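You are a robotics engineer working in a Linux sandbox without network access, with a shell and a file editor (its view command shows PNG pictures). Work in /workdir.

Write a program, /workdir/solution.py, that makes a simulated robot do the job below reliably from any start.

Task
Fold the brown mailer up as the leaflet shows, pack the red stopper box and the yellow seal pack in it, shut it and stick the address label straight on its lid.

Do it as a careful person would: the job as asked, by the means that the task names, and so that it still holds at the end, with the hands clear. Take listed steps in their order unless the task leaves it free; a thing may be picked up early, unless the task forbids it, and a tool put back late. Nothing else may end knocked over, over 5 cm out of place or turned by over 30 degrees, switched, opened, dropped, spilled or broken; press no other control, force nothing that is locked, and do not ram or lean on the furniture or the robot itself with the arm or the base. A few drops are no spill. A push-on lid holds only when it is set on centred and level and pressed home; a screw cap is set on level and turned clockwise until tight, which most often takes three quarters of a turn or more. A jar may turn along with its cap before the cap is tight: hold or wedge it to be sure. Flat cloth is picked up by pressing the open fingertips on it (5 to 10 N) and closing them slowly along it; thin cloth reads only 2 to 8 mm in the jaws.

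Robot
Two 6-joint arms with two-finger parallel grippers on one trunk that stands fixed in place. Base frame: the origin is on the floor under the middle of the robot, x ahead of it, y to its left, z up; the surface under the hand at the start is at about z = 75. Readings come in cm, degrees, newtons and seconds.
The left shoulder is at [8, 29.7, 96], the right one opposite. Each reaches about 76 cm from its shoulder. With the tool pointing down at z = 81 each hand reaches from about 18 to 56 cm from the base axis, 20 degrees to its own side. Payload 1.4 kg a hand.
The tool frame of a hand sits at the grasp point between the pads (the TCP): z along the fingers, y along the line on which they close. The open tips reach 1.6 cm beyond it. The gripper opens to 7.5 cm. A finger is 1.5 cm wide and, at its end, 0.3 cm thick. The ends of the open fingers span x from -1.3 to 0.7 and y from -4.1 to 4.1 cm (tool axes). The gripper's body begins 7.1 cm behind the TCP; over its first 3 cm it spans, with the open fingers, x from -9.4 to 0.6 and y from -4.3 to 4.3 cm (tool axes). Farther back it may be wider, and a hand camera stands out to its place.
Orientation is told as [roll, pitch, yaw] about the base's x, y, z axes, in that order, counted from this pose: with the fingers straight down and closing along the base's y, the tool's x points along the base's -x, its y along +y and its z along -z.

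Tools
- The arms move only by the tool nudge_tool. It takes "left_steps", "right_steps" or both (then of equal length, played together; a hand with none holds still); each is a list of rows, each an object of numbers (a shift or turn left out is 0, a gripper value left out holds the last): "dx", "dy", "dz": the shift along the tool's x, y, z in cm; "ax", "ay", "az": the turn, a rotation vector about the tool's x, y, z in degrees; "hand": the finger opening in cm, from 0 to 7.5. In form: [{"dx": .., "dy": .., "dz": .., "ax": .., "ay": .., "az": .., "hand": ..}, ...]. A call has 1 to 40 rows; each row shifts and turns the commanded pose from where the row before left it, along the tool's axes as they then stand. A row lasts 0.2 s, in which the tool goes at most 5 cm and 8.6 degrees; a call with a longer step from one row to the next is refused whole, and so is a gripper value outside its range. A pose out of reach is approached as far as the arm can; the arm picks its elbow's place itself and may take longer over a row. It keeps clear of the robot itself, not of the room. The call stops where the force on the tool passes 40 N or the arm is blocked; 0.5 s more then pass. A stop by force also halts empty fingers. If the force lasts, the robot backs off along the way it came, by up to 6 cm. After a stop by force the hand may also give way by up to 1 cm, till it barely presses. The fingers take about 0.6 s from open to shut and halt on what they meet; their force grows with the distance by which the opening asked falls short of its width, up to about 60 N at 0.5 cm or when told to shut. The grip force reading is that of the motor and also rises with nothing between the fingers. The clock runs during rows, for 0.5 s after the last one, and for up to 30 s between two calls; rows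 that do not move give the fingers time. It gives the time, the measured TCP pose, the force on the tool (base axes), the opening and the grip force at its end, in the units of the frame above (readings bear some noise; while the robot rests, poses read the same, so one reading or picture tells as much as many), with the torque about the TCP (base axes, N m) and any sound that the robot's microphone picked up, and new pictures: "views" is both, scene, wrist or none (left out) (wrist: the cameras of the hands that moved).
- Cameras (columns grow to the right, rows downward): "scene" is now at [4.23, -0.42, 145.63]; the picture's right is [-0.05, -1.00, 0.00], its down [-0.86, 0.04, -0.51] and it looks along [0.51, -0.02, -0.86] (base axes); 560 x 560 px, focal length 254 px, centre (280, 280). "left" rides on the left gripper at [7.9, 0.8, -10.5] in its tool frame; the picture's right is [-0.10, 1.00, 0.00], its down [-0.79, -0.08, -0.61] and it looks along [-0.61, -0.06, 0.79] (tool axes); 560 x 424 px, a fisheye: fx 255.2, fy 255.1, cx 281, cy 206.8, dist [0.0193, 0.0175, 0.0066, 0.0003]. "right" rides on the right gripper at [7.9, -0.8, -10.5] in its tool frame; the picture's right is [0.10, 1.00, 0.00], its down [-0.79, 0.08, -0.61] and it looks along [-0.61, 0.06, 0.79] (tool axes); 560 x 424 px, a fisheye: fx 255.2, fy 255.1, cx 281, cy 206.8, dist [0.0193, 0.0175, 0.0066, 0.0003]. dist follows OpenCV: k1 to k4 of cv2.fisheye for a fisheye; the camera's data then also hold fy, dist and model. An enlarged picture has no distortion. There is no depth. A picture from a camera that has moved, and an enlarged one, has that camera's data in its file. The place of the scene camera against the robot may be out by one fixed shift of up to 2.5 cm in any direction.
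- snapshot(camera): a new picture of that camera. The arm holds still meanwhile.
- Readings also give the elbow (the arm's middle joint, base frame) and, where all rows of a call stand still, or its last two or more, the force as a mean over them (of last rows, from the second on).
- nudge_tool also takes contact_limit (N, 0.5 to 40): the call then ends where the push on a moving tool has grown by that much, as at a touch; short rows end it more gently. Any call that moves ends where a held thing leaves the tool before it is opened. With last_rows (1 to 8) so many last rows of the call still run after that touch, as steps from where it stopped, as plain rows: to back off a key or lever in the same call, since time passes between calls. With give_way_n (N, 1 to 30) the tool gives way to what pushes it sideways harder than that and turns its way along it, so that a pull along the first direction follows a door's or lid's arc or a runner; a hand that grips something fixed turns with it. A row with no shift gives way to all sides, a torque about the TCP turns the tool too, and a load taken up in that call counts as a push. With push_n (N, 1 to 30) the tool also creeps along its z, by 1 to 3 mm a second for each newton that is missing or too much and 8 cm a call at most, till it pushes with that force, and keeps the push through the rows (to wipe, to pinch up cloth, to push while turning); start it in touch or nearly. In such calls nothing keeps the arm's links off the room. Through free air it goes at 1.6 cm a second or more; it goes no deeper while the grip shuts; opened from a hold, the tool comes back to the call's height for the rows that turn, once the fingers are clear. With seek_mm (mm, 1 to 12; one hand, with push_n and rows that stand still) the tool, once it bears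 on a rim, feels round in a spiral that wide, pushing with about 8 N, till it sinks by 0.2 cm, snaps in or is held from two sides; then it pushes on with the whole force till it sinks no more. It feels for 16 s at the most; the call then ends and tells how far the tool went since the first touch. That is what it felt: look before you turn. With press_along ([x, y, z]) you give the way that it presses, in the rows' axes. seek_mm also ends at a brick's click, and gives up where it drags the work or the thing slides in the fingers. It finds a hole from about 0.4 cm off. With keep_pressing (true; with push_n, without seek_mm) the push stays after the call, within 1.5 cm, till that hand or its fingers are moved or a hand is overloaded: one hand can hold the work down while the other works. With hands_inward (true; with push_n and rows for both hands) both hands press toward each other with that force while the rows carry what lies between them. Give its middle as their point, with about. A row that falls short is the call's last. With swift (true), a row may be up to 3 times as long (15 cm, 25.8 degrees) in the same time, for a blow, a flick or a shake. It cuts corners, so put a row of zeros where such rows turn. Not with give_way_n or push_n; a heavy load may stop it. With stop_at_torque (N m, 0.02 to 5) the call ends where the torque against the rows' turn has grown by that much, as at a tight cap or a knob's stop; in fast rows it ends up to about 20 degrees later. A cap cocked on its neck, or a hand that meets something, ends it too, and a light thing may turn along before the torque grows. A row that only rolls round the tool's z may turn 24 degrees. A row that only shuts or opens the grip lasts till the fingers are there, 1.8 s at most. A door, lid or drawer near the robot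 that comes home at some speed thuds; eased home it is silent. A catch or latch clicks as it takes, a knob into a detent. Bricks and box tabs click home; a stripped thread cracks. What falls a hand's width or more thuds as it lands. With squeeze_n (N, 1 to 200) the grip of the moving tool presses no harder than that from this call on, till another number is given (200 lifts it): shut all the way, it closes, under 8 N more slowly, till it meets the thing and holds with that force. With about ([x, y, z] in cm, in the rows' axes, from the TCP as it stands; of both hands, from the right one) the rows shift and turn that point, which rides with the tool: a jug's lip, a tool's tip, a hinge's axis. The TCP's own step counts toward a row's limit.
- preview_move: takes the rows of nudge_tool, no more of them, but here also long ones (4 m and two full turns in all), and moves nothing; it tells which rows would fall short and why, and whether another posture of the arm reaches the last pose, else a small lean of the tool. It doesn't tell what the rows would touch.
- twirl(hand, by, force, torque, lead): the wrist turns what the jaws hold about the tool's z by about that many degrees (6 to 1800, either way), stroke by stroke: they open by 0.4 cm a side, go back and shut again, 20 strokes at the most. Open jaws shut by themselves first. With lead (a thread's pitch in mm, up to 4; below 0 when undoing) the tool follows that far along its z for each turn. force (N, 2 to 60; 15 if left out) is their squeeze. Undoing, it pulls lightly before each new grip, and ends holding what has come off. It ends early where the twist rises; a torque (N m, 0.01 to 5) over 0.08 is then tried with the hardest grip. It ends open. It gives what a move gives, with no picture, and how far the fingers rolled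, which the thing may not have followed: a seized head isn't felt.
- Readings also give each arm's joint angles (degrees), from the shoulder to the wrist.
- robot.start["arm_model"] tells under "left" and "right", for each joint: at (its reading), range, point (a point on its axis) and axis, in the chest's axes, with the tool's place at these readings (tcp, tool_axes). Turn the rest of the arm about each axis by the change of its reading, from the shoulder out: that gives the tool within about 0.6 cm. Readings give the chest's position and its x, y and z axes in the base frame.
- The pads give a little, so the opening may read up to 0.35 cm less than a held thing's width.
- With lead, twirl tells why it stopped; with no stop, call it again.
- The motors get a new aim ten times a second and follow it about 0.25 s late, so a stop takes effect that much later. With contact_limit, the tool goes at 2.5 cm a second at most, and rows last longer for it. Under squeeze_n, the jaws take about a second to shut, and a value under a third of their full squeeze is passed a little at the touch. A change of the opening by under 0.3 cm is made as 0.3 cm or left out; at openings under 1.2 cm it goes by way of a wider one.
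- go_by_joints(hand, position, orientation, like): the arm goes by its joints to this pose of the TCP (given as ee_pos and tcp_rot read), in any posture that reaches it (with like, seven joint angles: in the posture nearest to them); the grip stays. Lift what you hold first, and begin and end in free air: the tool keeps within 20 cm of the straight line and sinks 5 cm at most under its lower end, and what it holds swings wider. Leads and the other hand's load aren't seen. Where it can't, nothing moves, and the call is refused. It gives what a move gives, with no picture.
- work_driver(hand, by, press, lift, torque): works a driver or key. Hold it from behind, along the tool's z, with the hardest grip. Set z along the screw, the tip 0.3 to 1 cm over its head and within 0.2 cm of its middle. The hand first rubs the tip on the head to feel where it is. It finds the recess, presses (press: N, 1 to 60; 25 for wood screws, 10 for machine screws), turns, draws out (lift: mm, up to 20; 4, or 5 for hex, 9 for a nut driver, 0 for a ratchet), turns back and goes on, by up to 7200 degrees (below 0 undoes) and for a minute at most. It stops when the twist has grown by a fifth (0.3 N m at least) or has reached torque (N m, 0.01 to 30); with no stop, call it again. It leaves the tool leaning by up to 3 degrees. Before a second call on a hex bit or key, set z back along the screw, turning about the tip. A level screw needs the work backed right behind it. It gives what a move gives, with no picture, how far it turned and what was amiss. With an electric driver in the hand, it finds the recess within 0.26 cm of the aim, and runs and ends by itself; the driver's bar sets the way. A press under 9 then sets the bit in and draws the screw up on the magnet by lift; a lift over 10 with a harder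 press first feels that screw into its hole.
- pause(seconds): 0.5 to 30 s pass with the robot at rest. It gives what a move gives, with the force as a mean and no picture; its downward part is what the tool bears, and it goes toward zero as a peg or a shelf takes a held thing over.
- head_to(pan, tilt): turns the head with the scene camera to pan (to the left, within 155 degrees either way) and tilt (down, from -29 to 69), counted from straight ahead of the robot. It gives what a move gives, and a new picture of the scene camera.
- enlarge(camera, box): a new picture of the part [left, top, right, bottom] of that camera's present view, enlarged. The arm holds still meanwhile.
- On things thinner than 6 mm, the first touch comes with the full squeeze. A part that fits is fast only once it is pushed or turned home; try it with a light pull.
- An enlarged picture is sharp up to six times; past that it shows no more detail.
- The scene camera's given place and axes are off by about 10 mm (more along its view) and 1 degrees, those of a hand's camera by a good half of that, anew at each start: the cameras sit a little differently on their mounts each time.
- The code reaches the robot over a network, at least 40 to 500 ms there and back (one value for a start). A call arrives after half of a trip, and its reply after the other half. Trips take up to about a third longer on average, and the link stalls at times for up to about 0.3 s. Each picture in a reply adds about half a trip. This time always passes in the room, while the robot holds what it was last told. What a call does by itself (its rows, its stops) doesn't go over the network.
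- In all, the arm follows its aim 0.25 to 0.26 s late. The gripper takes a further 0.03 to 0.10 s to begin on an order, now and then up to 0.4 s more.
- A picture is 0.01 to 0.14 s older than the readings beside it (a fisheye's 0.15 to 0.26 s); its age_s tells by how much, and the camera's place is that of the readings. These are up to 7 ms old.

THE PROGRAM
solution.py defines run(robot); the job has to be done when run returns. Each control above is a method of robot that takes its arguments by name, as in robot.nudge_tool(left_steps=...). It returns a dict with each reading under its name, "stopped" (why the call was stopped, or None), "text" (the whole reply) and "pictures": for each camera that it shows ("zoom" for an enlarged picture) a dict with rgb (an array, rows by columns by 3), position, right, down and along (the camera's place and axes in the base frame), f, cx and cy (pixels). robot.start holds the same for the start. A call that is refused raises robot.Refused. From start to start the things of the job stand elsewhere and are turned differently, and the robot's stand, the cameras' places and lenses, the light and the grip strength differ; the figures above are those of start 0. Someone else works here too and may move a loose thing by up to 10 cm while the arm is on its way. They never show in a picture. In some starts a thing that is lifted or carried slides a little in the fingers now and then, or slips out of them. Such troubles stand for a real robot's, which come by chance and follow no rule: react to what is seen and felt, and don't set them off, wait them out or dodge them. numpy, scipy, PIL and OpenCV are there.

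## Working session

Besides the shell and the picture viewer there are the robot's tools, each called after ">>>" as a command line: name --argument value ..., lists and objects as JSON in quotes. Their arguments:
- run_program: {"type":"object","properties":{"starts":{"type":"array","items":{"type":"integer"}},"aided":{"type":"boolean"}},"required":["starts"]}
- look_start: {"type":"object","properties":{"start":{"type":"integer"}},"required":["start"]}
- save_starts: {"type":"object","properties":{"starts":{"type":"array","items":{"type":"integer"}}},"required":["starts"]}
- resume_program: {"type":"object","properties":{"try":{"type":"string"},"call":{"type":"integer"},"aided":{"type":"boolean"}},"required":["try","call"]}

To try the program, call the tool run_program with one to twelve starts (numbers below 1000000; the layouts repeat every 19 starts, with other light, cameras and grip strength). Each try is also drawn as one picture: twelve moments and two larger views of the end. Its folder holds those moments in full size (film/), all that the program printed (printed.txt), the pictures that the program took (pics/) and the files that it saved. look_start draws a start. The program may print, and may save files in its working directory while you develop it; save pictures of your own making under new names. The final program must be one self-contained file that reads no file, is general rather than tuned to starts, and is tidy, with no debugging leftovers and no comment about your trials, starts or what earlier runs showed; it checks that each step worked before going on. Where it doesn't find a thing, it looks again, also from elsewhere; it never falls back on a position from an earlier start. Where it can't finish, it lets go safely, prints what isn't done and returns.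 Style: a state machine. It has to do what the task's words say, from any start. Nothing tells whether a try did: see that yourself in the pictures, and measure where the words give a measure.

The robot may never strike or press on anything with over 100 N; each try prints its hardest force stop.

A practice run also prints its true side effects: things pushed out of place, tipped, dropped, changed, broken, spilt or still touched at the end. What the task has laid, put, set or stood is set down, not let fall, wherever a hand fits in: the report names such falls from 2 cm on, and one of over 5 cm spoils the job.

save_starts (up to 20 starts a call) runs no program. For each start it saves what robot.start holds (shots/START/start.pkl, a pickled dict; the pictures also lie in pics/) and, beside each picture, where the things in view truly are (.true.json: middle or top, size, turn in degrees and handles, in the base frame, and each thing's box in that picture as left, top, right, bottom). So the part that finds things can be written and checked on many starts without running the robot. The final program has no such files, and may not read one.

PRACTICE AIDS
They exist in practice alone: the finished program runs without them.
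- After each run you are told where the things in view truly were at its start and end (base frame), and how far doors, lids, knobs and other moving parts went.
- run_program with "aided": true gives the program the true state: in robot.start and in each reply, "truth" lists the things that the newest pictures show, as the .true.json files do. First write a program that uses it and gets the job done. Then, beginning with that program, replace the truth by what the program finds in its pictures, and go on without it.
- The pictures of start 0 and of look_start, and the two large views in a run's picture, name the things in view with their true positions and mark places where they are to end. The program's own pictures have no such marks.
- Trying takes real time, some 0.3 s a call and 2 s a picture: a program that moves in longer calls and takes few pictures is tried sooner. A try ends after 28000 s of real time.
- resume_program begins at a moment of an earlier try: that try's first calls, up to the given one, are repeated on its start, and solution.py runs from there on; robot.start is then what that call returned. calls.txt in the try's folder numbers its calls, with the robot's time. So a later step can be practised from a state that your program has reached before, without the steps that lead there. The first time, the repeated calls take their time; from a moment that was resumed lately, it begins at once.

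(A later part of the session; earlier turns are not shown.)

```bash
cd /workdir/dev; ls; wc fin/*; cat b.sh; cat fin/a_core.py
```

```text
b.sh
blank.png
build.py
core.py
dry.py
e1.py
e2.py
e3.py
e4.py
exp0.py
f1.py
f2.py
f2_corner.py
f2_run31.py
f2_twohand.py
feas.py
fin
fin_040
fitg.py
fitg2.py
fitk.py
flt.sh
fp.py
fuzz.py
geom.py
gfit.py
guard.py
ideal.py
it.py
lay.py
lg.sh
ls.sh
mc.sh
mcs.py
mk.py
mk1.py
mkset.py
mont.py
rd.py
rect.py
rep.py
rm.py
rooms.pkl
rooms19.pkl
rp.py
s1.py
s2.py
s3.py
sh.sh
sh2.sh
sim.py
t.sh
t3.py
t4.py
t_kin.py
tabs.py
top.py
vis.py
vt.py
vtest.py
wd.py
x1.py
x2.py
x3.py
x4.py
   304   1725  11912 fin/a_core.py
   235   1563  12275 fin/b_shape.py
   151    866   7661 fin/c_arms.py
   266   1649  12399 fin/d_plan.py
   330   2189  18377 fin/e_eyes.py
   399   2709  18571 fin/f_moves.py
   739   3439  34726 fin/g_job.py
    34    261   2066 fin/z_dev.py
    36    215   2014 fin/z_run.py
  2494  14616 120001 total
#!/bin/bash
# b.sh [python statements that change _CFG]
cd /workdir/dev; python build.py fin/a_core.py fin/b_shape.py fin/c_arms.py fin/d_plan.py fin/e_eyes.py fin/f_moves.py fin/z_dev.py fin/g_job.py fin/z_run.py
[ -n "$1" ] && sed -i "s/^#CFG/_CFG.update($1)/" /workdir/solution.py; grep -n "^_CFG" /workdir/solution.py
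"""Fold the mailer, pack it, shut it and label it."""
import functools
import itertools
import re
from collections import Counter, namedtuple

import cv2
import numpy as np
from scipy import ndimage
from scipy.optimize import least_squares
from scipy.spatial import cKDTree
from scipy.spatial.distance import cdist
from scipy.spatial.transform import Rotation
from scipy.special import expit


class Trouble(Exception):
    """A step did not go as it should."""


Pose = namedtuple("Pose", "p R opening", defaults=(None,))

SIDE = {"left": 1, "right": -1}
OTHER = {"left": "right", "right": "left"}
DOWN = np.diag([-1.0, 1.0, -1.0])
EX, EY, EZ = np.eye(3)


def vec(*a):
    return np.array(a, float)


def unit(v):
    return np.asarray(v, float) / np.linalg.norm(v)


def turn(axis, degrees):
    return cv2.Rodrigues(np.asarray(axis, float) * np.radians(degrees))[0]


def rotvec(R):
    return Rotation.from_matrix(R).as_rotvec(degrees=True)


def from_rotvec(v):
    return Rotation.from_rotvec(v, degrees=True).as_matrix()


def from_rpy(rpy):
    return Rotation.from_euler("xyz", rpy, degrees=True).as_matrix() @ DOWN


def heading(v):
    return np.degrees(np.arctan2(v[1], v[0]))


def wrap(a):
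    return (a + 180.0) % 360.0 - 180.0


def axes(z, x):
    """Tool axes with the fingers along z and the tool's x as near to x as can be."""
    z = unit(z)
    x = unit(np.asarray(x, float) - z * np.dot(x, z))
    return np.column_stack([x, np.cross(z, x), z])


JOINT_LOW = vec(-148, -88, 2, -88, 2, -118)
JOINT_HIGH = vec(173, 118, 175, 88, 178, 118)


def joints_for(hand, p, R):
    """Joint angles that put the TCP at p with axes R, and the least room (degrees) to a limit."""
    s = SIDE[hand]
    w = p - 16.63 * R[:, 2] - 4.4 * R[:, 0] - vec(6, 30 * s, 96)
    az = np.arctan2(w[1], w[0])
    radial, lateral = vec(np.cos(az), np.sin(az), 0), vec(-np.sin(az), np.cos(az), 0)
    z = R[:, 2]
    q6 = np.arccos(np.clip(-s * z @ lateral, -1, 1))
    pitch = np.arctan2(z @ radial, z[2]) % (2 * np.pi)
    x0 = radial * np.cos(pitch) - EZ * np.sin(pitch)
    q7 = s * np.arctan2(-np.cross(x0, R[:, 0]) @ z, x0 @ R[:, 0])
    r, h = w @ radial - 2 - 7.4 * np.sin(pitch), w[2] - 7.4 * np.cos(pitch)
    upper, fore, bend = 26.4, np.hypot(24.5, 6), np.arctan2(6, 24.5)
    d = np.hypot(r, h)
    c = (d * d - upper ** 2 - fore ** 2) / (2 * upper * fore)
    elbow = np.arccos(np.clip(c, -1, 1))
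    q2 = np.arctan2(r, h) - np.arctan2(fore * np.sin(elbow), upper + fore * np.cos(elbow))
    q4 = elbow + bend
    q = np.degrees([-s * az, q2, q4, pitch - q2 - q4, q6, q7])
    room = min((q - JOINT_LOW).min(), (JOINT_HIGH - q).min(), (upper + fore - d) * 10)
    return q, room


def chain(hand, q):
    """Points on and axes of the six joints, and the TCP's place and axes."""
    s = SIDE[hand]
    steps = (vec(6, 30 * s, 96), vec(2, 0, 0), vec(0, 0, 26.4), vec(-6, 0, 24.5), vec(0, 0, 7.4), vec(0, 0, 0))
    hinges = (-s * EZ, EY, EY, EY, -s * EX, EY)
    p, R, points, dirs = np.zeros(3), np.eye(3), [], []
    for step, hinge, angle in zip(steps, hinges, q):
        p = p + R @ step
        points.append(p)
        dirs.append(R @ hinge)
        R = R @ turn(hinge, angle)
    return np.array(points), np.array(dirs), p + R @ vec(4.4, -16.63 * s, 0), R @ axes(-s * EY, EX)


def joint_axes(hand, pose):
    return chain(hand, joints_for(hand, pose.p, pose.R)[0])[1]


STIFFNESS = vec(80, 80, 80, 10, 10, 10)


def pushing(hand, pose, force, point):
    """The pose to ask for, so that the soft arm stands at pose and pushes with force at point."""
    q, _ = joints_for(hand, pose.p, pose.R)
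    points, dirs, p0, R0 = chain(hand, q)
    torque = np.cross(dirs, (point - points) / 100) @ force
    _, _, p1, R1 = chain(hand, q + np.degrees(torque / STIFFNESS))
    return Pose(pose.p + p1 - p0, R1 @ R0.T @ pose.R, pose.opening)


def swung(pose, centre, T):
    return Pose(centre + T @ (pose.p - centre), T @ pose.R, pose.opening)


def shifted(pose, shift):
    return pose._replace(p=pose.p + shift)


def opened(pose, opening):
    return pose._replace(opening=opening)


def backed(pose, distance):
    return shifted(pose, -distance * pose.R[:, 2])


TABLE = 75.0
DECK = (13.5, 84.0)
CARD = 0.25
TIP = vec(0, 0, 1.6)


def rectangle(u0, u1, v0, v1):
    return [(u0, v0), (u1, v0), (u1, v1), (u0, v1)]


def cut_out():
    """The blank's panels: parent, a point on the crease, its axis and the outline (u to the lid, v to the left)."""
    tuck = [(25.24, 8.25), (29.6, 8.25), (31.15, 7.6), (31.8, 6.05)]
    ear = [(6.45, 9.48), (6.45, 14.75), (6.8, 15.1), (11.4, 15.1), (12.8, 12.65), (13, 9.48)]
    wing = [(13.5, 8.7), (14.1, 10.7), (15.3, 12.2), (16.9, 13.7), (18.6, 14.85), (22.4, 14.85), (24.55, 8.7)]
    panels = {
        "base": (None, (0, 0), EX, rectangle(-6.15, 6.15, -9.83, 9.83)),
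        "front wall": ("base", (-6.15, 0), EY, rectangle(-13.15, -6.15, -9.48, 9.48)),
        "back wall": ("base", (6.15, 0), -EY, rectangle(6.15, 13.23, -9.48, 9.48)),
        "lid": ("back wall", (13.23, 0), -EY, rectangle(13.23, 25.24, -8.7, 8.7)),
        "tuck flap": ("lid", (25.24, 0), -EY, tuck + [(u, -v) for u, v in tuck[::-1]]),
    }
    for hand, s in SIDE.items():
        for name, parent, v0, outline in (
                ("front ear", "front wall", 9.48, [(-u, v) for u, v in ear]),
                ("back ear", "back wall", 9.48, ear),
                ("lid wing", "lid", 8.7, wing),
                ("outer wall", "base", 9.83, rectangle(-6.27, 6.27, 9.83, 16.92)),
                ("wall top", hand + " outer wall", 16.92, rectangle(-5.85, 5.85, 16.92, 17.6)),
                ("inner wall", hand + " wall top", 17.6, [(-5.85, 17.6), (5.85, 17.6), (5.55, 24.35), (-5.55, 24.35)])):
            panels[f"{hand} {name}"] = (parent, (0, s * v0), s * EX, [(u, s * v) for u, v in outline])
    return {name: (parent, vec(*point, 0), axis, np.c_[outline, np.zeros(len(outline))])
            for name, (parent, point, axis, outline) in panels.items()}


PANELS = cut_out()


def fill(outline, step=1.2):
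    """Points all over a flat outline."""
    low, high = outline.min(0), outline.max(0)
    grid = [(u, v, 0) for u in np.arange(low[0], high[0], step) for v in np.arange(low[1], high[1], step)]
    shape = outline[:, :2].astype(np.float32)
    inside = [p for p in grid if cv2.pointPolygonTest(shape, (float(p[0]), float(p[1])), False) > 0]
    rim = [np.linspace(a, b, int(np.linalg.norm(b - a) / step) + 2) for a, b in zip(outline, np.roll(outline, -1, 0))]
    return np.vstack([np.reshape(inside, (-1, 3))] + rim)


FILLED = {name: fill(panel[3]) for name, panel in PANELS.items()}


def placements(origin, M, angles):
    """For each panel, the turn and shift that take it from the flat blank into the room."""
    placed = {"base": (M, origin + M[:, 2] * CARD / 2)}
    for name, (parent, point, axis, _) in list(PANELS.items())[1:]:
        R, t = placed[parent]
        bend = turn(axis, angles.get(name, 0))
        placed[name] = (R @ bend, t + R @ (point - bend @ point))
    return placed


def block_points(centre, yaw, size):
    """Points on the top and the sides of a block that stands on the table."""
    a, b, height = size
    top = fill(np.c_[rectangle(-a / 2, a / 2, -b / 2, b / 2), np.zeros(4)], 1.5)
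    rim = top[(np.abs(top[:, 0]) > a / 2 - 0.01) | (np.abs(top[:, 1]) > b / 2 - 0.01)]
    points = np.vstack([top + EZ * height] + [rim + EZ * z for z in np.arange(1, height - 0.5, 1.5)])
    return points @ turn(EZ, yaw).T + vec(*centre[:2], TABLE)


@functools.lru_cache(maxsize=None)
def hand_balls(opening):
    """Balls (x, y, z, radius in tool axes) that cover the fingers, the body and the camera."""
    balls = []
    for s in (1, -1):
        for z, thick in ((1.2, 0.3), (0, 0.6), (-1.5, 0.9), (-3.2, 1.6), (-5, 2.4), (-7, 2.8)):
            radius = max(0.5, thick / 2)
            for x in np.linspace(0.6 - radius, z - 2.2 + radius, int((2.8 - z) / (1.6 * radius)) + 1):
                balls.append((x, s * (opening + thick) / 2, z, radius))
    balls += [(x, y, -9, 1.9) for x in np.linspace(-7.8, -1, 4) for y in (-2.8, 0, 2.8)]
    balls += [(-4.4, 0, z, 3.3) for z in (-12, -15)]
    balls += [(2, 0, -11, 1), (4, 0, -11, 1), (6, 0, -11, 1), (8.8, 0, -11.6, 2.6)]
    return np.array(balls)


def arm_balls(hand, q, opening):
    """Centres and radii of balls that cover the hand, the wrist and the arm, in this order."""
    points, _, p, R = chain(hand, q)
    balls = hand_balls(round(opening, 1))
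    links = [np.linspace(points[5], points[3], 3), np.linspace(points[3], points[2], 7)[1:],
             np.linspace(points[2], points[1], 7)[1:]]
    centres = np.vstack([p + balls[:, :3] @ R.T] + links)
    return centres, np.r_[balls[:, 3], [3.8] * 3, [3.7] * 12]


def pose_balls(hand, pose):
    return arm_balls(hand, joints_for(hand, pose.p, pose.R)[0], pose.opening or 0)


def gap(a, b):
    """The least distance between two sets of balls."""
    return (cdist(a[0], b[0]) - a[1][:, None] - b[1]).min()


def own_room(centres, radii, hand):
    """How far an arm's balls keep from the robot's deck, its shoulder and its own upper arm."""
    moving, size = centres[:-6], radii[:-6]
    dx, dz = moving[:, 0] - DECK[0], moving[:, 2] - DECK[1]
    deck = np.hypot(np.maximum(dx, 0), np.maximum(dz, 0)) + np.minimum(np.maximum(dx, dz), 0) - size
    fixed = np.vstack([centres[-6:], vec(6, 30 * SIDE[hand], 88)])
    arm = cdist(moving[:-6], fixed).min(1) - size[:-6] - 3.7
    return min(deck.min() - 2.5, arm.min() - 1)


class Obstacles:
    """What one arm has to keep clear of."""

    def __init__(self, hand, points, other_arm):
        self.hand, self.tree, self.other_arm = hand, cKDTree(points), other_arm

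    def room(self, q, opening):
        centres, radii = arm_balls(self.hand, q, opening)
        things = (self.tree.query(centres, distance_upper_bound=12)[0] - radii).min()
        table = (centres[:, 2] - radii).min() - TABLE
        arms = gap((centres, radii), self.other_arm) - 1.5
        return min(things, table, arms, own_room(centres, radii, self.hand), 8)

    def route(self, start, goal, opening, want=3.0):
        """Joint angles to pass on the way from start to goal, and by how much the route is too tight."""
        ends = [(q, chain(self.hand, q), self.room(q, opening)) for q in (start, goal)]

        def pinch(a, b, give_up):
            worst = 0
            steps = np.linspace(a, b, int(np.abs(b - a).max() / 4) + 3)
            for q in steps[np.argsort(np.abs(np.linspace(-1, 1, len(steps))))]:
                need = min([want] + [room - 0.3 + np.abs(q - end).max() / 12 for end, _, room in ends])
                worst = max(worst, need - self.room(q, opening))
                if worst >= give_up:
                    break
            return worst

        best, least = [start, goal], pinch(start, goal, np.inf)
        chance = np.random.default_rng(0)
        for attempt in range(150):
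            if least <= 0:
                break
            spread = 4 + attempt / 8
            vias = []
            for _, (_, _, p, R), _ in ends:
                shift = chance.normal(0, spread / 2, 3) + vec(0, SIDE[self.hand] * 0.4, 0.7) * spread
                q, room = joints_for(self.hand, p + shift - R[:, 2] * chance.uniform(0, spread), R)
                if room > 6 and chance.random() < 0.75:
                    vias.append(q)
            if len(vias) < 2 and attempt % 2:
                middle = np.mean([start, goal], 0) + chance.normal(0, 2 * spread, 6)
                vias = [np.clip(middle, JOINT_LOW + (8, 8, 40, 8, 8, 8), JOINT_HIGH - 8)]
            route, worst = [start] + vias + [goal], 0
            for a, b in zip(route, route[1:]):
                worst = max(worst, pinch(a, b, least))
                if worst >= least:
                    break
            else:
                best, least = route, worst
        return best, least
```

```bash
cd /workdir/dev; cat fin/c_arms.py
```

```text
def parking(hand):
    return Pose(vec(22, 40 * SIDE[hand], 100), DOWN, 0)


class Arms:
    """The two arms. Poses are true ones: what the motors read is put right by skew and offset."""

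    def __init__(self, robot):
        self.robot, self.now, self.clicks, self.unsure = robot, dict(robot.start), 0, set()
        self.skew = {hand: np.zeros(6) for hand in SIDE}
        self.offset = {hand: np.zeros(3) for hand in SIDE}
        self.told = {hand: self.reading(hand) for hand in SIDE}

    def call(self, name, **arguments):
        try:
            reply = getattr(self.robot, name)(**arguments)
        except self.robot.Refused as refusal:
            raise Trouble(f"the robot refused a call: {refusal}") from refusal
        self.now.update(reply)
        self.clicks += "click" in str(reply.get("heard"))
        return reply

    def reading(self, hand):
        return Pose(np.array(self.now[hand + "_ee_pos"], float), from_rpy(self.now[hand + "_tcp_rot"]))

    def opening(self, hand):
        return self.now[hand + "_opening"]

    def as_true(self, hand, pose, sign=1):
        twist = from_rotvec(sign * self.skew[hand] @ joint_axes(hand, pose))
        return Pose(pose.p + sign * self.offset[hand], twist @ pose.R, pose.opening)

    def as_read(self, hand, pose):
        return self.as_true(hand, pose, -1)

    def pose(self, hand):
        """Where the hand is."""
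        return self.as_true(hand, self.reading(hand))

    def aim(self, hand):
        """Where the hand was last told to be."""
        return opened(self.as_true(hand, self.told[hand]), None)

    def point(self, hand, offset):
        """Where a point that rides with the tool is now."""
        pose = self.pose(hand)
        return pose.p + pose.R @ offset

    def balls(self, hand):
        return pose_balls(hand, opened(self.pose(hand), self.opening(hand)))

    def cover(self):
        """Balls round all that the two arms may hide from a camera."""
        centres, radii = (np.concatenate(part) for part in zip(*map(self.balls, SIDE)))
        return centres, radii + np.where(radii > 3, 1.1, 0.3)

    def reaches(self, hand, pose, joints, body):
        """Whether the arm gets there with that many degrees to spare, and that clear of the robot's body."""
        q, room = joints_for(hand, *self.as_read(hand, pose)[:2])
        return room > joints and own_room(*arm_balls(hand, q, pose.opening or 0), hand) > body

    def rows(self, ways, speed, spin):
        """The rows that lead through the poses, and for each row the pose that it heads for."""
        rows, legs, last = {hand: [] for hand in ways}, [], dict(self.told)
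        for leg, goals in enumerate(zip(*ways.values())):
            steps = {hand: (goal.p - last[hand].p, rotvec(last[hand].R.T @ goal.R)) for hand, goal in zip(ways, goals)}
            count = int(np.ceil(max(max(1, np.linalg.norm(shift) / speed, np.linalg.norm(angle) / spin)
                                    for shift, angle in steps.values())))
            legs += [leg] * count
            for (hand, (shift, angle)), goal in zip(steps.items(), goals):
                for i in range(count):
                    R = last[hand].R @ from_rotvec(angle * i / count)
                    row = dict(zip(("dx", "dy", "dz", "ax", "ay", "az"), (np.r_[shift @ R, angle] / count).tolist()))
                    rows[hand].append(row if goal.opening is None else {**row, "hand": float(goal.opening)})
                last[hand] = goal
        return rows, legs

    def play(self, ways, speed, spin, options):
        length = max(map(len, ways.values()))
        ways = {hand: way + way[-1:] * (length - len(way)) for hand, way in ways.items()}
        rows, legs = self.rows(ways, speed, spin)
        for first in range(0, len(legs), 40):
            steps = {hand + "_steps": rows[hand][first:first + 40] for hand in ways}
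            reply = self.call("nudge_tool", **steps, **options)
            if any("out of reach" in key for key in reply):
                self.told.update({hand: self.reading(hand) for hand in ways})
                self.unsure.update(ways)
                raise Trouble("a pose was out of reach")
            if reply["stopped"]:
                # A stop makes both hands' measured poses their commanded ones.
                meant, self.told = self.told, {hand: self.reading(hand) for hand in SIDE}
                self.unsure.update(SIDE)
                row = re.search(r"row (\d+).*left the tool", reply["stopped"])
                if not row:
                    raise Trouble(reply["stopped"])
                leg = legs[min(first + max(int(row[1]) - 1, 0), len(legs) - 1)]
                rest = {hand: ways[hand][leg:] if hand in ways else [opened(meant[hand], None)] for hand in SIDE}
                return self.play(rest, speed, spin, {})
        self.told.update({hand: way[-1] for hand, way in ways.items()})

    def move(self, ways, speed=3.0):
        """Take each hand through its poses, in rows of at most speed (cm)."""
        ways = {hand: [self.as_read(hand, pose) for pose in way] for hand, way in ways.items()}
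        self.play(ways, speed, min(7, 2 + 2.5 * speed), {})

    def go(self, hand, *way, speed=3.0):
        self.move({hand: way}, speed)

    def grip(self, hand, opening, squeeze=200):
        """Move the fingers only."""
        self.play({hand: [opened(self.told[hand], opening)]}, 1, 1, {"squeeze_n": squeeze})

    def anchor(self, hand):
        """After a stop, give the arm its pose anew in the base frame, so that it is known again."""
        if hand in self.unsure:
            pose = self.told[hand]
            rpy = Rotation.from_matrix(pose.R @ DOWN).as_euler("xyz", degrees=True)
            before = self.reading(hand).p - pose.p
            self.call("go_by_joints", hand=hand, position=pose.p.tolist(), orientation=rpy.tolist(),
                      like=list(self.now[hand + "_joint angles"]))
            note("anchored", hand, before, self.reading(hand).p - pose.p, self.reading(OTHER[hand]).p - self.told[OTHER[hand]].p)
            self.unsure.discard(hand)

    def settle(self, hand, p, rounds=3):
        """Make up for the soft joints until the TCP stands at p. Gives by how much the aim lies off p."""
        for _ in range(rounds):
            error = p - self.pose(hand).p
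            size = np.linalg.norm(error)
            if size < 0.25:
                break
            self.go(hand, shifted(self.aim(hand), 0.9 * error * min(1, 3 / size)), speed=0.6)
        return self.aim(hand).p - p

    def way_to(self, hand, pose, points, want=3.0):
        """Poses that lead through free air to pose, clear of the points and of the other arm."""
        goal, room = joints_for(hand, pose.p, pose.R)
        if room < -6:
            raise Trouble(f"the {hand} hand cannot reach its place")
        start = joints_for(hand, *self.aim(hand)[:2])[0]
        opening = max(self.opening(hand) if pose.opening is None else pose.opening, 0)
        route, tight = Obstacles(hand, points, self.balls(OTHER[hand])).route(start, goal, opening, want)
        note("route", hand, len(route), round(tight, 1)) if tight > 0.3 or len(route) > 2 else 0
        way = []
        for a, b in zip(route, route[1:]):
            for count in itertools.count(max(1, int(np.abs(b - a).max() / 6))):
                leg = [Pose(*chain(hand, q)[2:], pose.opening) for q in np.linspace(a, b, count + 1)]
                if all(np.linalg.norm(m.p - n.p) < 2.95 and np.linalg.norm(rotvec(m.R.T @ n.R)) < 6.8
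                       for m, n in zip(leg, leg[1:])):
                    break
            way += leg[1:]
        return way[:-1] + [pose]
```

```bash
cd /workdir/dev; cat fin/d_plan.py
```

```text
class Side:
    """The mailer's axes as one hand sees them: u toward the lid, w toward that hand's side, and z up."""

    def __init__(self, hand, origin, M):
        self.hand, self.sign, self.origin, self.M = hand, SIDE[hand], origin, M

    @classmethod
    def of(cls, hand, place):
        return cls(hand, vec(place[0], place[1], TABLE), turn(EZ, place[2]))

    def along(self, u, w, z):
        return self.M @ vec(u, self.sign * w, z)

    def at(self, u, w, z):
        return self.origin + self.along(u, w, z)

    def local(self, p):
        return (p - self.origin) @ self.M * vec(1, self.sign, 1)

    def tool(self, yaw=0, out=0, back=0, swing=0):
        """Tool axes: turned by yaw, with the hand leaning out to its side and back toward the robot."""
        s = self.sign
        return self.M @ turn(EX, -s * out) @ turn(EY, -back) @ turn(EX, -s * swing) @ turn(EZ, -s * yaw) @ DOWN

    def finger(self, which, opening):
        """A fingertip in tool axes: -1 is the inner or near finger, 1 the outer or far one, 0 the middle."""
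        return TIP + vec(0, self.sign * which * opening / 2, 0)

    def tip(self, spot, lean, opening=0, finger=0, force=None):
        """The pose that has a fingertip at spot and, if a force is given, pushes there with it."""
        point, R = self.at(*spot), self.tool(*lean)
        pose = Pose(point - R @ self.finger(finger, opening), R, opening)
        return pose if force is None else pushing(self.hand, pose, self.along(*force), point)


def put(points, place):
    """Points given in the mailer's axes, in the room."""
    return points @ turn(EZ, place[2]).T + vec(place[0], place[1], TABLE)


def carried(pose, start, goal):
    """The pose of a hand that holds the mailer, once that has gone from one place to another."""
    return shifted(swung(pose, vec(*start[:2], 0), turn(EZ, goal[2] - start[2])), vec(*(goal - start)[:2], 0))


def between(start, goal):
    count = max(np.linalg.norm((goal - start)[:2]) / 2.5, abs(goal[2] - start[2]) / 6)
    return np.linspace(start, goal, int(count) + 2)


def card_points(angles):
    """Points all over the mailer, in its own axes."""
    placed = placements(np.zeros(3), np.eye(3), angles)
    return np.vstack([FILLED[name] @ R.T + t for name, (R, t) in placed.items()])


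def near(place, goal, slack):
    return (np.abs(place - goal) < slack).all()


def sweep(card, places):
    """Points all over the room that the mailer passes on its way through the places."""
    return np.vstack([put(card, place) for a, b in zip(places, places[1:]) for place in between(a, b)])


Need = namedtuple("Need", "hand poses other", defaults=((),))
STATIONS = np.array(list(itertools.product(range(28, 51), range(-10, 19), (0, 5, -5, 10, -10))), float)


ARM_GAP = 0.5


class Room:
    """The table's outline, and points on the things that must stay where they are."""

    def __init__(self, arms, outline, fixed):
        self.arms, self.outline, self.fixed, self.tree = arms, np.float32(outline), fixed, cKDTree(fixed)

    def inside(self, p):
        """How far a point lies within the table's edge."""
        return cv2.pointPolygonTest(self.outline, (float(p[0]), float(p[1])), True)

    def clearance(self, centres, radii=0.0):
        return (self.tree.query(centres, distance_upper_bound=10)[0] - radii).min()

    def takes(self, card, place, margin=2.0):
        """Whether the mailer lies firmly on the table there, clear of the other things."""
        return self.inside(put(vec(3, 0, 0), place)) > 6 and self.clearance(put(card, place)) > margin

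    def admits(self, hand, pose, margin=1.0, joints=4, body=-0.5):
        return self.arms.reaches(hand, pose, joints, body) and self.clearance(*pose_balls(hand, pose)) > margin

    def allows(self, needs, joints=4):
        """Whether each hand can take its poses while the other one stands at the last of its own."""
        for hand, poses, other in needs:
            checks = [(hand, pose) for pose in poses] + [(OTHER[hand], pose) for pose in other]
            if min(joints_for(h, pose.p, pose.R)[1] for h, pose in checks) < joints - 2:
                return False
            if not all(self.admits(h, pose, joints=joints) for h, pose in checks):
                return False
            if other and min(gap(pose_balls(hand, pose), pose_balls(OTHER[hand], other[-1])) for pose in poses) < ARM_GAP:
                return False
        return True

    def station(self, wish, card, needs):
        """The place nearest the wish where the mailer has room and the needs at that place are met."""
        nearest = STATIONS[np.argsort(np.linalg.norm((STATIONS - wish) * (1, 1, 0.5), axis=1), kind="stable")]
        for joints, count in ((6, 60), (3, 1200)):
            for place in nearest[:count]:
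                if self.takes(card, place, 1.5) and self.allows(needs(place), joints):
                    return place
        raise Trouble("found no room to work on the mailer")

    def path(self, card, start, goal, hand, grip):
        """Places through which the hand, gripping the mailer at start, brings it to goal past the fixed things."""
        middle, best = (start + goal) / 2, (-np.inf, None)
        for shift in sorted(itertools.product(range(-8, 9, 2), range(-8, 9, 2), (0,)), key=np.linalg.norm):
            via = middle + shift
            room = self.clearance(sweep(card, [start, via, goal])) if self.admits(hand, carried(grip, start, via)) else -1
            best = max(best, (room, [via, goal]), key=lambda choice: choice[0])
            if room > min(1.4, self.clearance(put(card, start)) - 0.1):
                break
        return best[1]


FLAT = card_points({})[::3]
LOW_CORNER = vec(0.6, 0, 1.6)
NOTCHES = {"wing": (13.75, 11.2, 0.3, 0.95), "back": (6.9, 15.6, 0.7, 0.7),
           "front": (-6.9, 15.6, -0.7, 0.7), "tuck": (25.3, 8.7, 0.57, 0.82)}
FACING = (("back", "front"), ("tuck", "front"), ("wing", "front"), ("wing", "wing"))
PEG_PAIRS = list(dict.fromkeys(((a, s), (b, -s)) for pair in FACING for a, b in (pair, pair[::-1]) for s in (1, -1)))


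def peg_spot(peg, place, out=0.0):
    """Where a fingertip stands in a notch of the flat blank's outline, or that far out of it."""
    (u, v, du, dv), s = NOTCHES[peg[0]], peg[1]
    return put(vec(u + du * out, s * (v + dv * out), 0), place)


def peg_pose(hand, spot):
    """The shut hand with its tip on spot, leaning away from its shoulder no more than its reach needs."""
    away = spot - vec(6, 30 * SIDE[hand], spot[2])
    lean = np.interp(np.linalg.norm(away), (22, 30, 44, 70), (-10, 0, 0, 57))
    R = turn(EZ, heading(away)) @ turn(EY, -lean) @ DOWN
    return Pose(spot - R @ LOW_CORNER, R, 0)


def pegs_fit(room, pair, place, out=0.0):
    poses = {}
    for hand, peg in zip(SIDE, pair):
        spot = peg_spot(peg, place, out)
        poses[hand] = peg_pose(hand, spot)
        if room.inside(spot) < 2 or poses[hand].R[2, 2] > -0.72 or not room.admits(hand, poses[hand], 1.5, 7):
            return False
    return gap(*(pose_balls(*item) for item in poses.items())) > 3.5 and room.takes(FLAT, place, 1.2 if out else 2)


def shoves(room, start, goal):
    """Strokes (a pair of notches and a place) that bring the flat blank from start to goal."""
    def reached(place, pair, target):
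        """How far toward target one stroke gets."""
        last = None
        if pegs_fit(room, pair, place, 2.5):
            for step in between(place, target)[1:]:
                if not pegs_fit(room, pair, step):
                    break
                last = step
        return last

    def finish(place):
        return next(([(pair, goal)] for pair in PEG_PAIRS if np.array_equal(reached(place, pair, goal), goal)), None)

    chance, tree, found = np.random.default_rng(0), [(start, [])], finish(start)
    for attempt in range(1500):
        if found and (len(found) < 3 or attempt > 600):
            break
        place, strokes = min((tree[i] for i in chance.integers(len(tree), size=2)),
                             key=lambda node: abs(node[0][2] - goal[2]) + 35 * len(node[1]))
        pair = PEG_PAIRS[chance.integers(len(PEG_PAIRS))]
        target = vec(chance.uniform(28, 48), chance.uniform(-10, 16), chance.uniform(place[2], goal[2]) + chance.normal(0, 15))
        end = reached(place, pair, target)
        if end is not None and (not found or len(strokes) + 2 < len(found)):
            tree.append((end, strokes + [(pair, end)]))
            last = finish(end)
            found = tree[-1][1] + last if last else found
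    if not found:
        raise Trouble("found no way to square up the blank")
    return found


SIZES = {"yellow seal pack": (9.5, 5.2, 1.8), "red stopper box": (7.5, 5.6, 2.8)}
LABEL = (8.5, 6.0, 0.0)
FEEDER = (12.0, 12.0, 7.5)
Item = namedtuple("Item", "place size")
Grasp = namedtuple("Grasp", "lean back askew roll end")
GRASPS = sorted(itertools.starmap(Grasp, itertools.product(
    (30, 24, 38, 12, 0, -12, 45, 52), (0, 1.5, 3, 4), (0, 12, -12, 22, -22), (0, 10, -10), (0, 180))),
    key=lambda g: abs(g.lean - 30) / 10 + abs(g.askew) / 8 + abs(g.roll) / 4 + g.back / 1.5)
PACKING = [g for g in GRASPS if 22 < g.lean < 42 and g.back == g.roll == 0 and abs(g.askew) < 15]


def corners(size, base=0.0):
    """The corners of a block about the middle of its underside."""
    return np.array(list(itertools.product((-0.5, 0.5), (-0.5, 0.5), (0, 1)))) * size + EZ * base


def item_points(item):
    return block_points(item.place, item.place[2], item.size)


def taking(grasp, place):
    """The open hand round an item that lies at place."""
    M = turn(EZ, place[2] + grasp.end)
    R = M @ turn(EZ, grasp.askew) @ turn(EY, -grasp.lean) @ turn(EX, grasp.roll) @ DOWN
    tip = put(EZ * (0.8 + 3.3 * abs(np.sin(np.radians(grasp.roll)))), place) - grasp.back * M[:, 0]
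    return Pose(tip - R @ TIP, R, 7.5)


def setting(grasp, place, height=0.0):
    """The shut hand that has the item, squared by the jaws, at place and that high over the table."""
    pose = taking(grasp._replace(askew=0, roll=0, end=0), place)
    return opened(shifted(pose, EZ * (height + 3.3 * abs(np.sin(np.radians(grasp.roll))))), 0)


def straddles(pose, item):
    """Whether the open fingers lie on both sides of the item, and cover enough of each."""
    length, width, height = item.size
    grid = np.mgrid[-length / 2:length / 2:0.25, 0:1, 0.1:height:0.25].reshape(3, -1).T
    for s in (1, -1):
        x, y, z = ((put(grid + EY * s * width / 2, item.place) - pose.p) @ pose.R).T
        covered = (z < 1.6) & (x < 0.6) & (x > z - 2.2)
        if covered.sum() < 10 or np.abs(y[covered]).max() > 3.45:
            return False
    return True


def find_grasp(room, item, points, choices, hands=("left",)):
    """The first hand and grasp that take the item without meeting any of the points."""
    tree = cKDTree(points[points[:, 2] > TABLE + 0.7])
    for (joints, body), hand in itertools.product(((5, 0), (2.5, -1.7)), hands):
        for grasp in choices:
            pose = taking(grasp, item.place)
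            if all(room.admits(hand, p, 0.5, joints, body) for p in (pose, shifted(pose, 4 * EZ))):
                centres, radii = pose_balls(hand, pose)
                if (tree.query(centres)[0] - radii).min() > -0.1 and straddles(pose, item):
                    return hand, grasp
    return None


def spare_place(room, item, hand, grasp, busy, points):
    """The nearest place off the busy points where the item can be set down, and later taken for packing."""
    tree, here = cKDTree(busy[:, :2]), item.place[:2]
    spots = sorted(itertools.product(np.arange(25, 68, 1.5), np.arange(14, 50, 1.5)),
                   key=lambda spot: np.linalg.norm(spot - here))
    for margin in (4, 2.5, 1.2):
        for spot in spots:
            if room.inside(spot) < 3 + margin / 2 or tree.query(spot)[0] < margin + 2.5:
                continue
            for yaw in heading(spot - vec(6, 30)) + vec(0, 20, -20, 40, -40):
                there = Item(vec(*spot, yaw), item.size)
                rim = item_points(there)
                if (tree.query(rim[:, :2])[0].min() > margin and room.clearance(rim) > 3
                        and all(room.admits(hand, setting(grasp, there.place, z), 1, 6, 0) for z in (0, 6))
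                        and find_grasp(room, there, points, [Grasp(30, 0, 0, 0, 0)])):
                    return there.place
    return None
```

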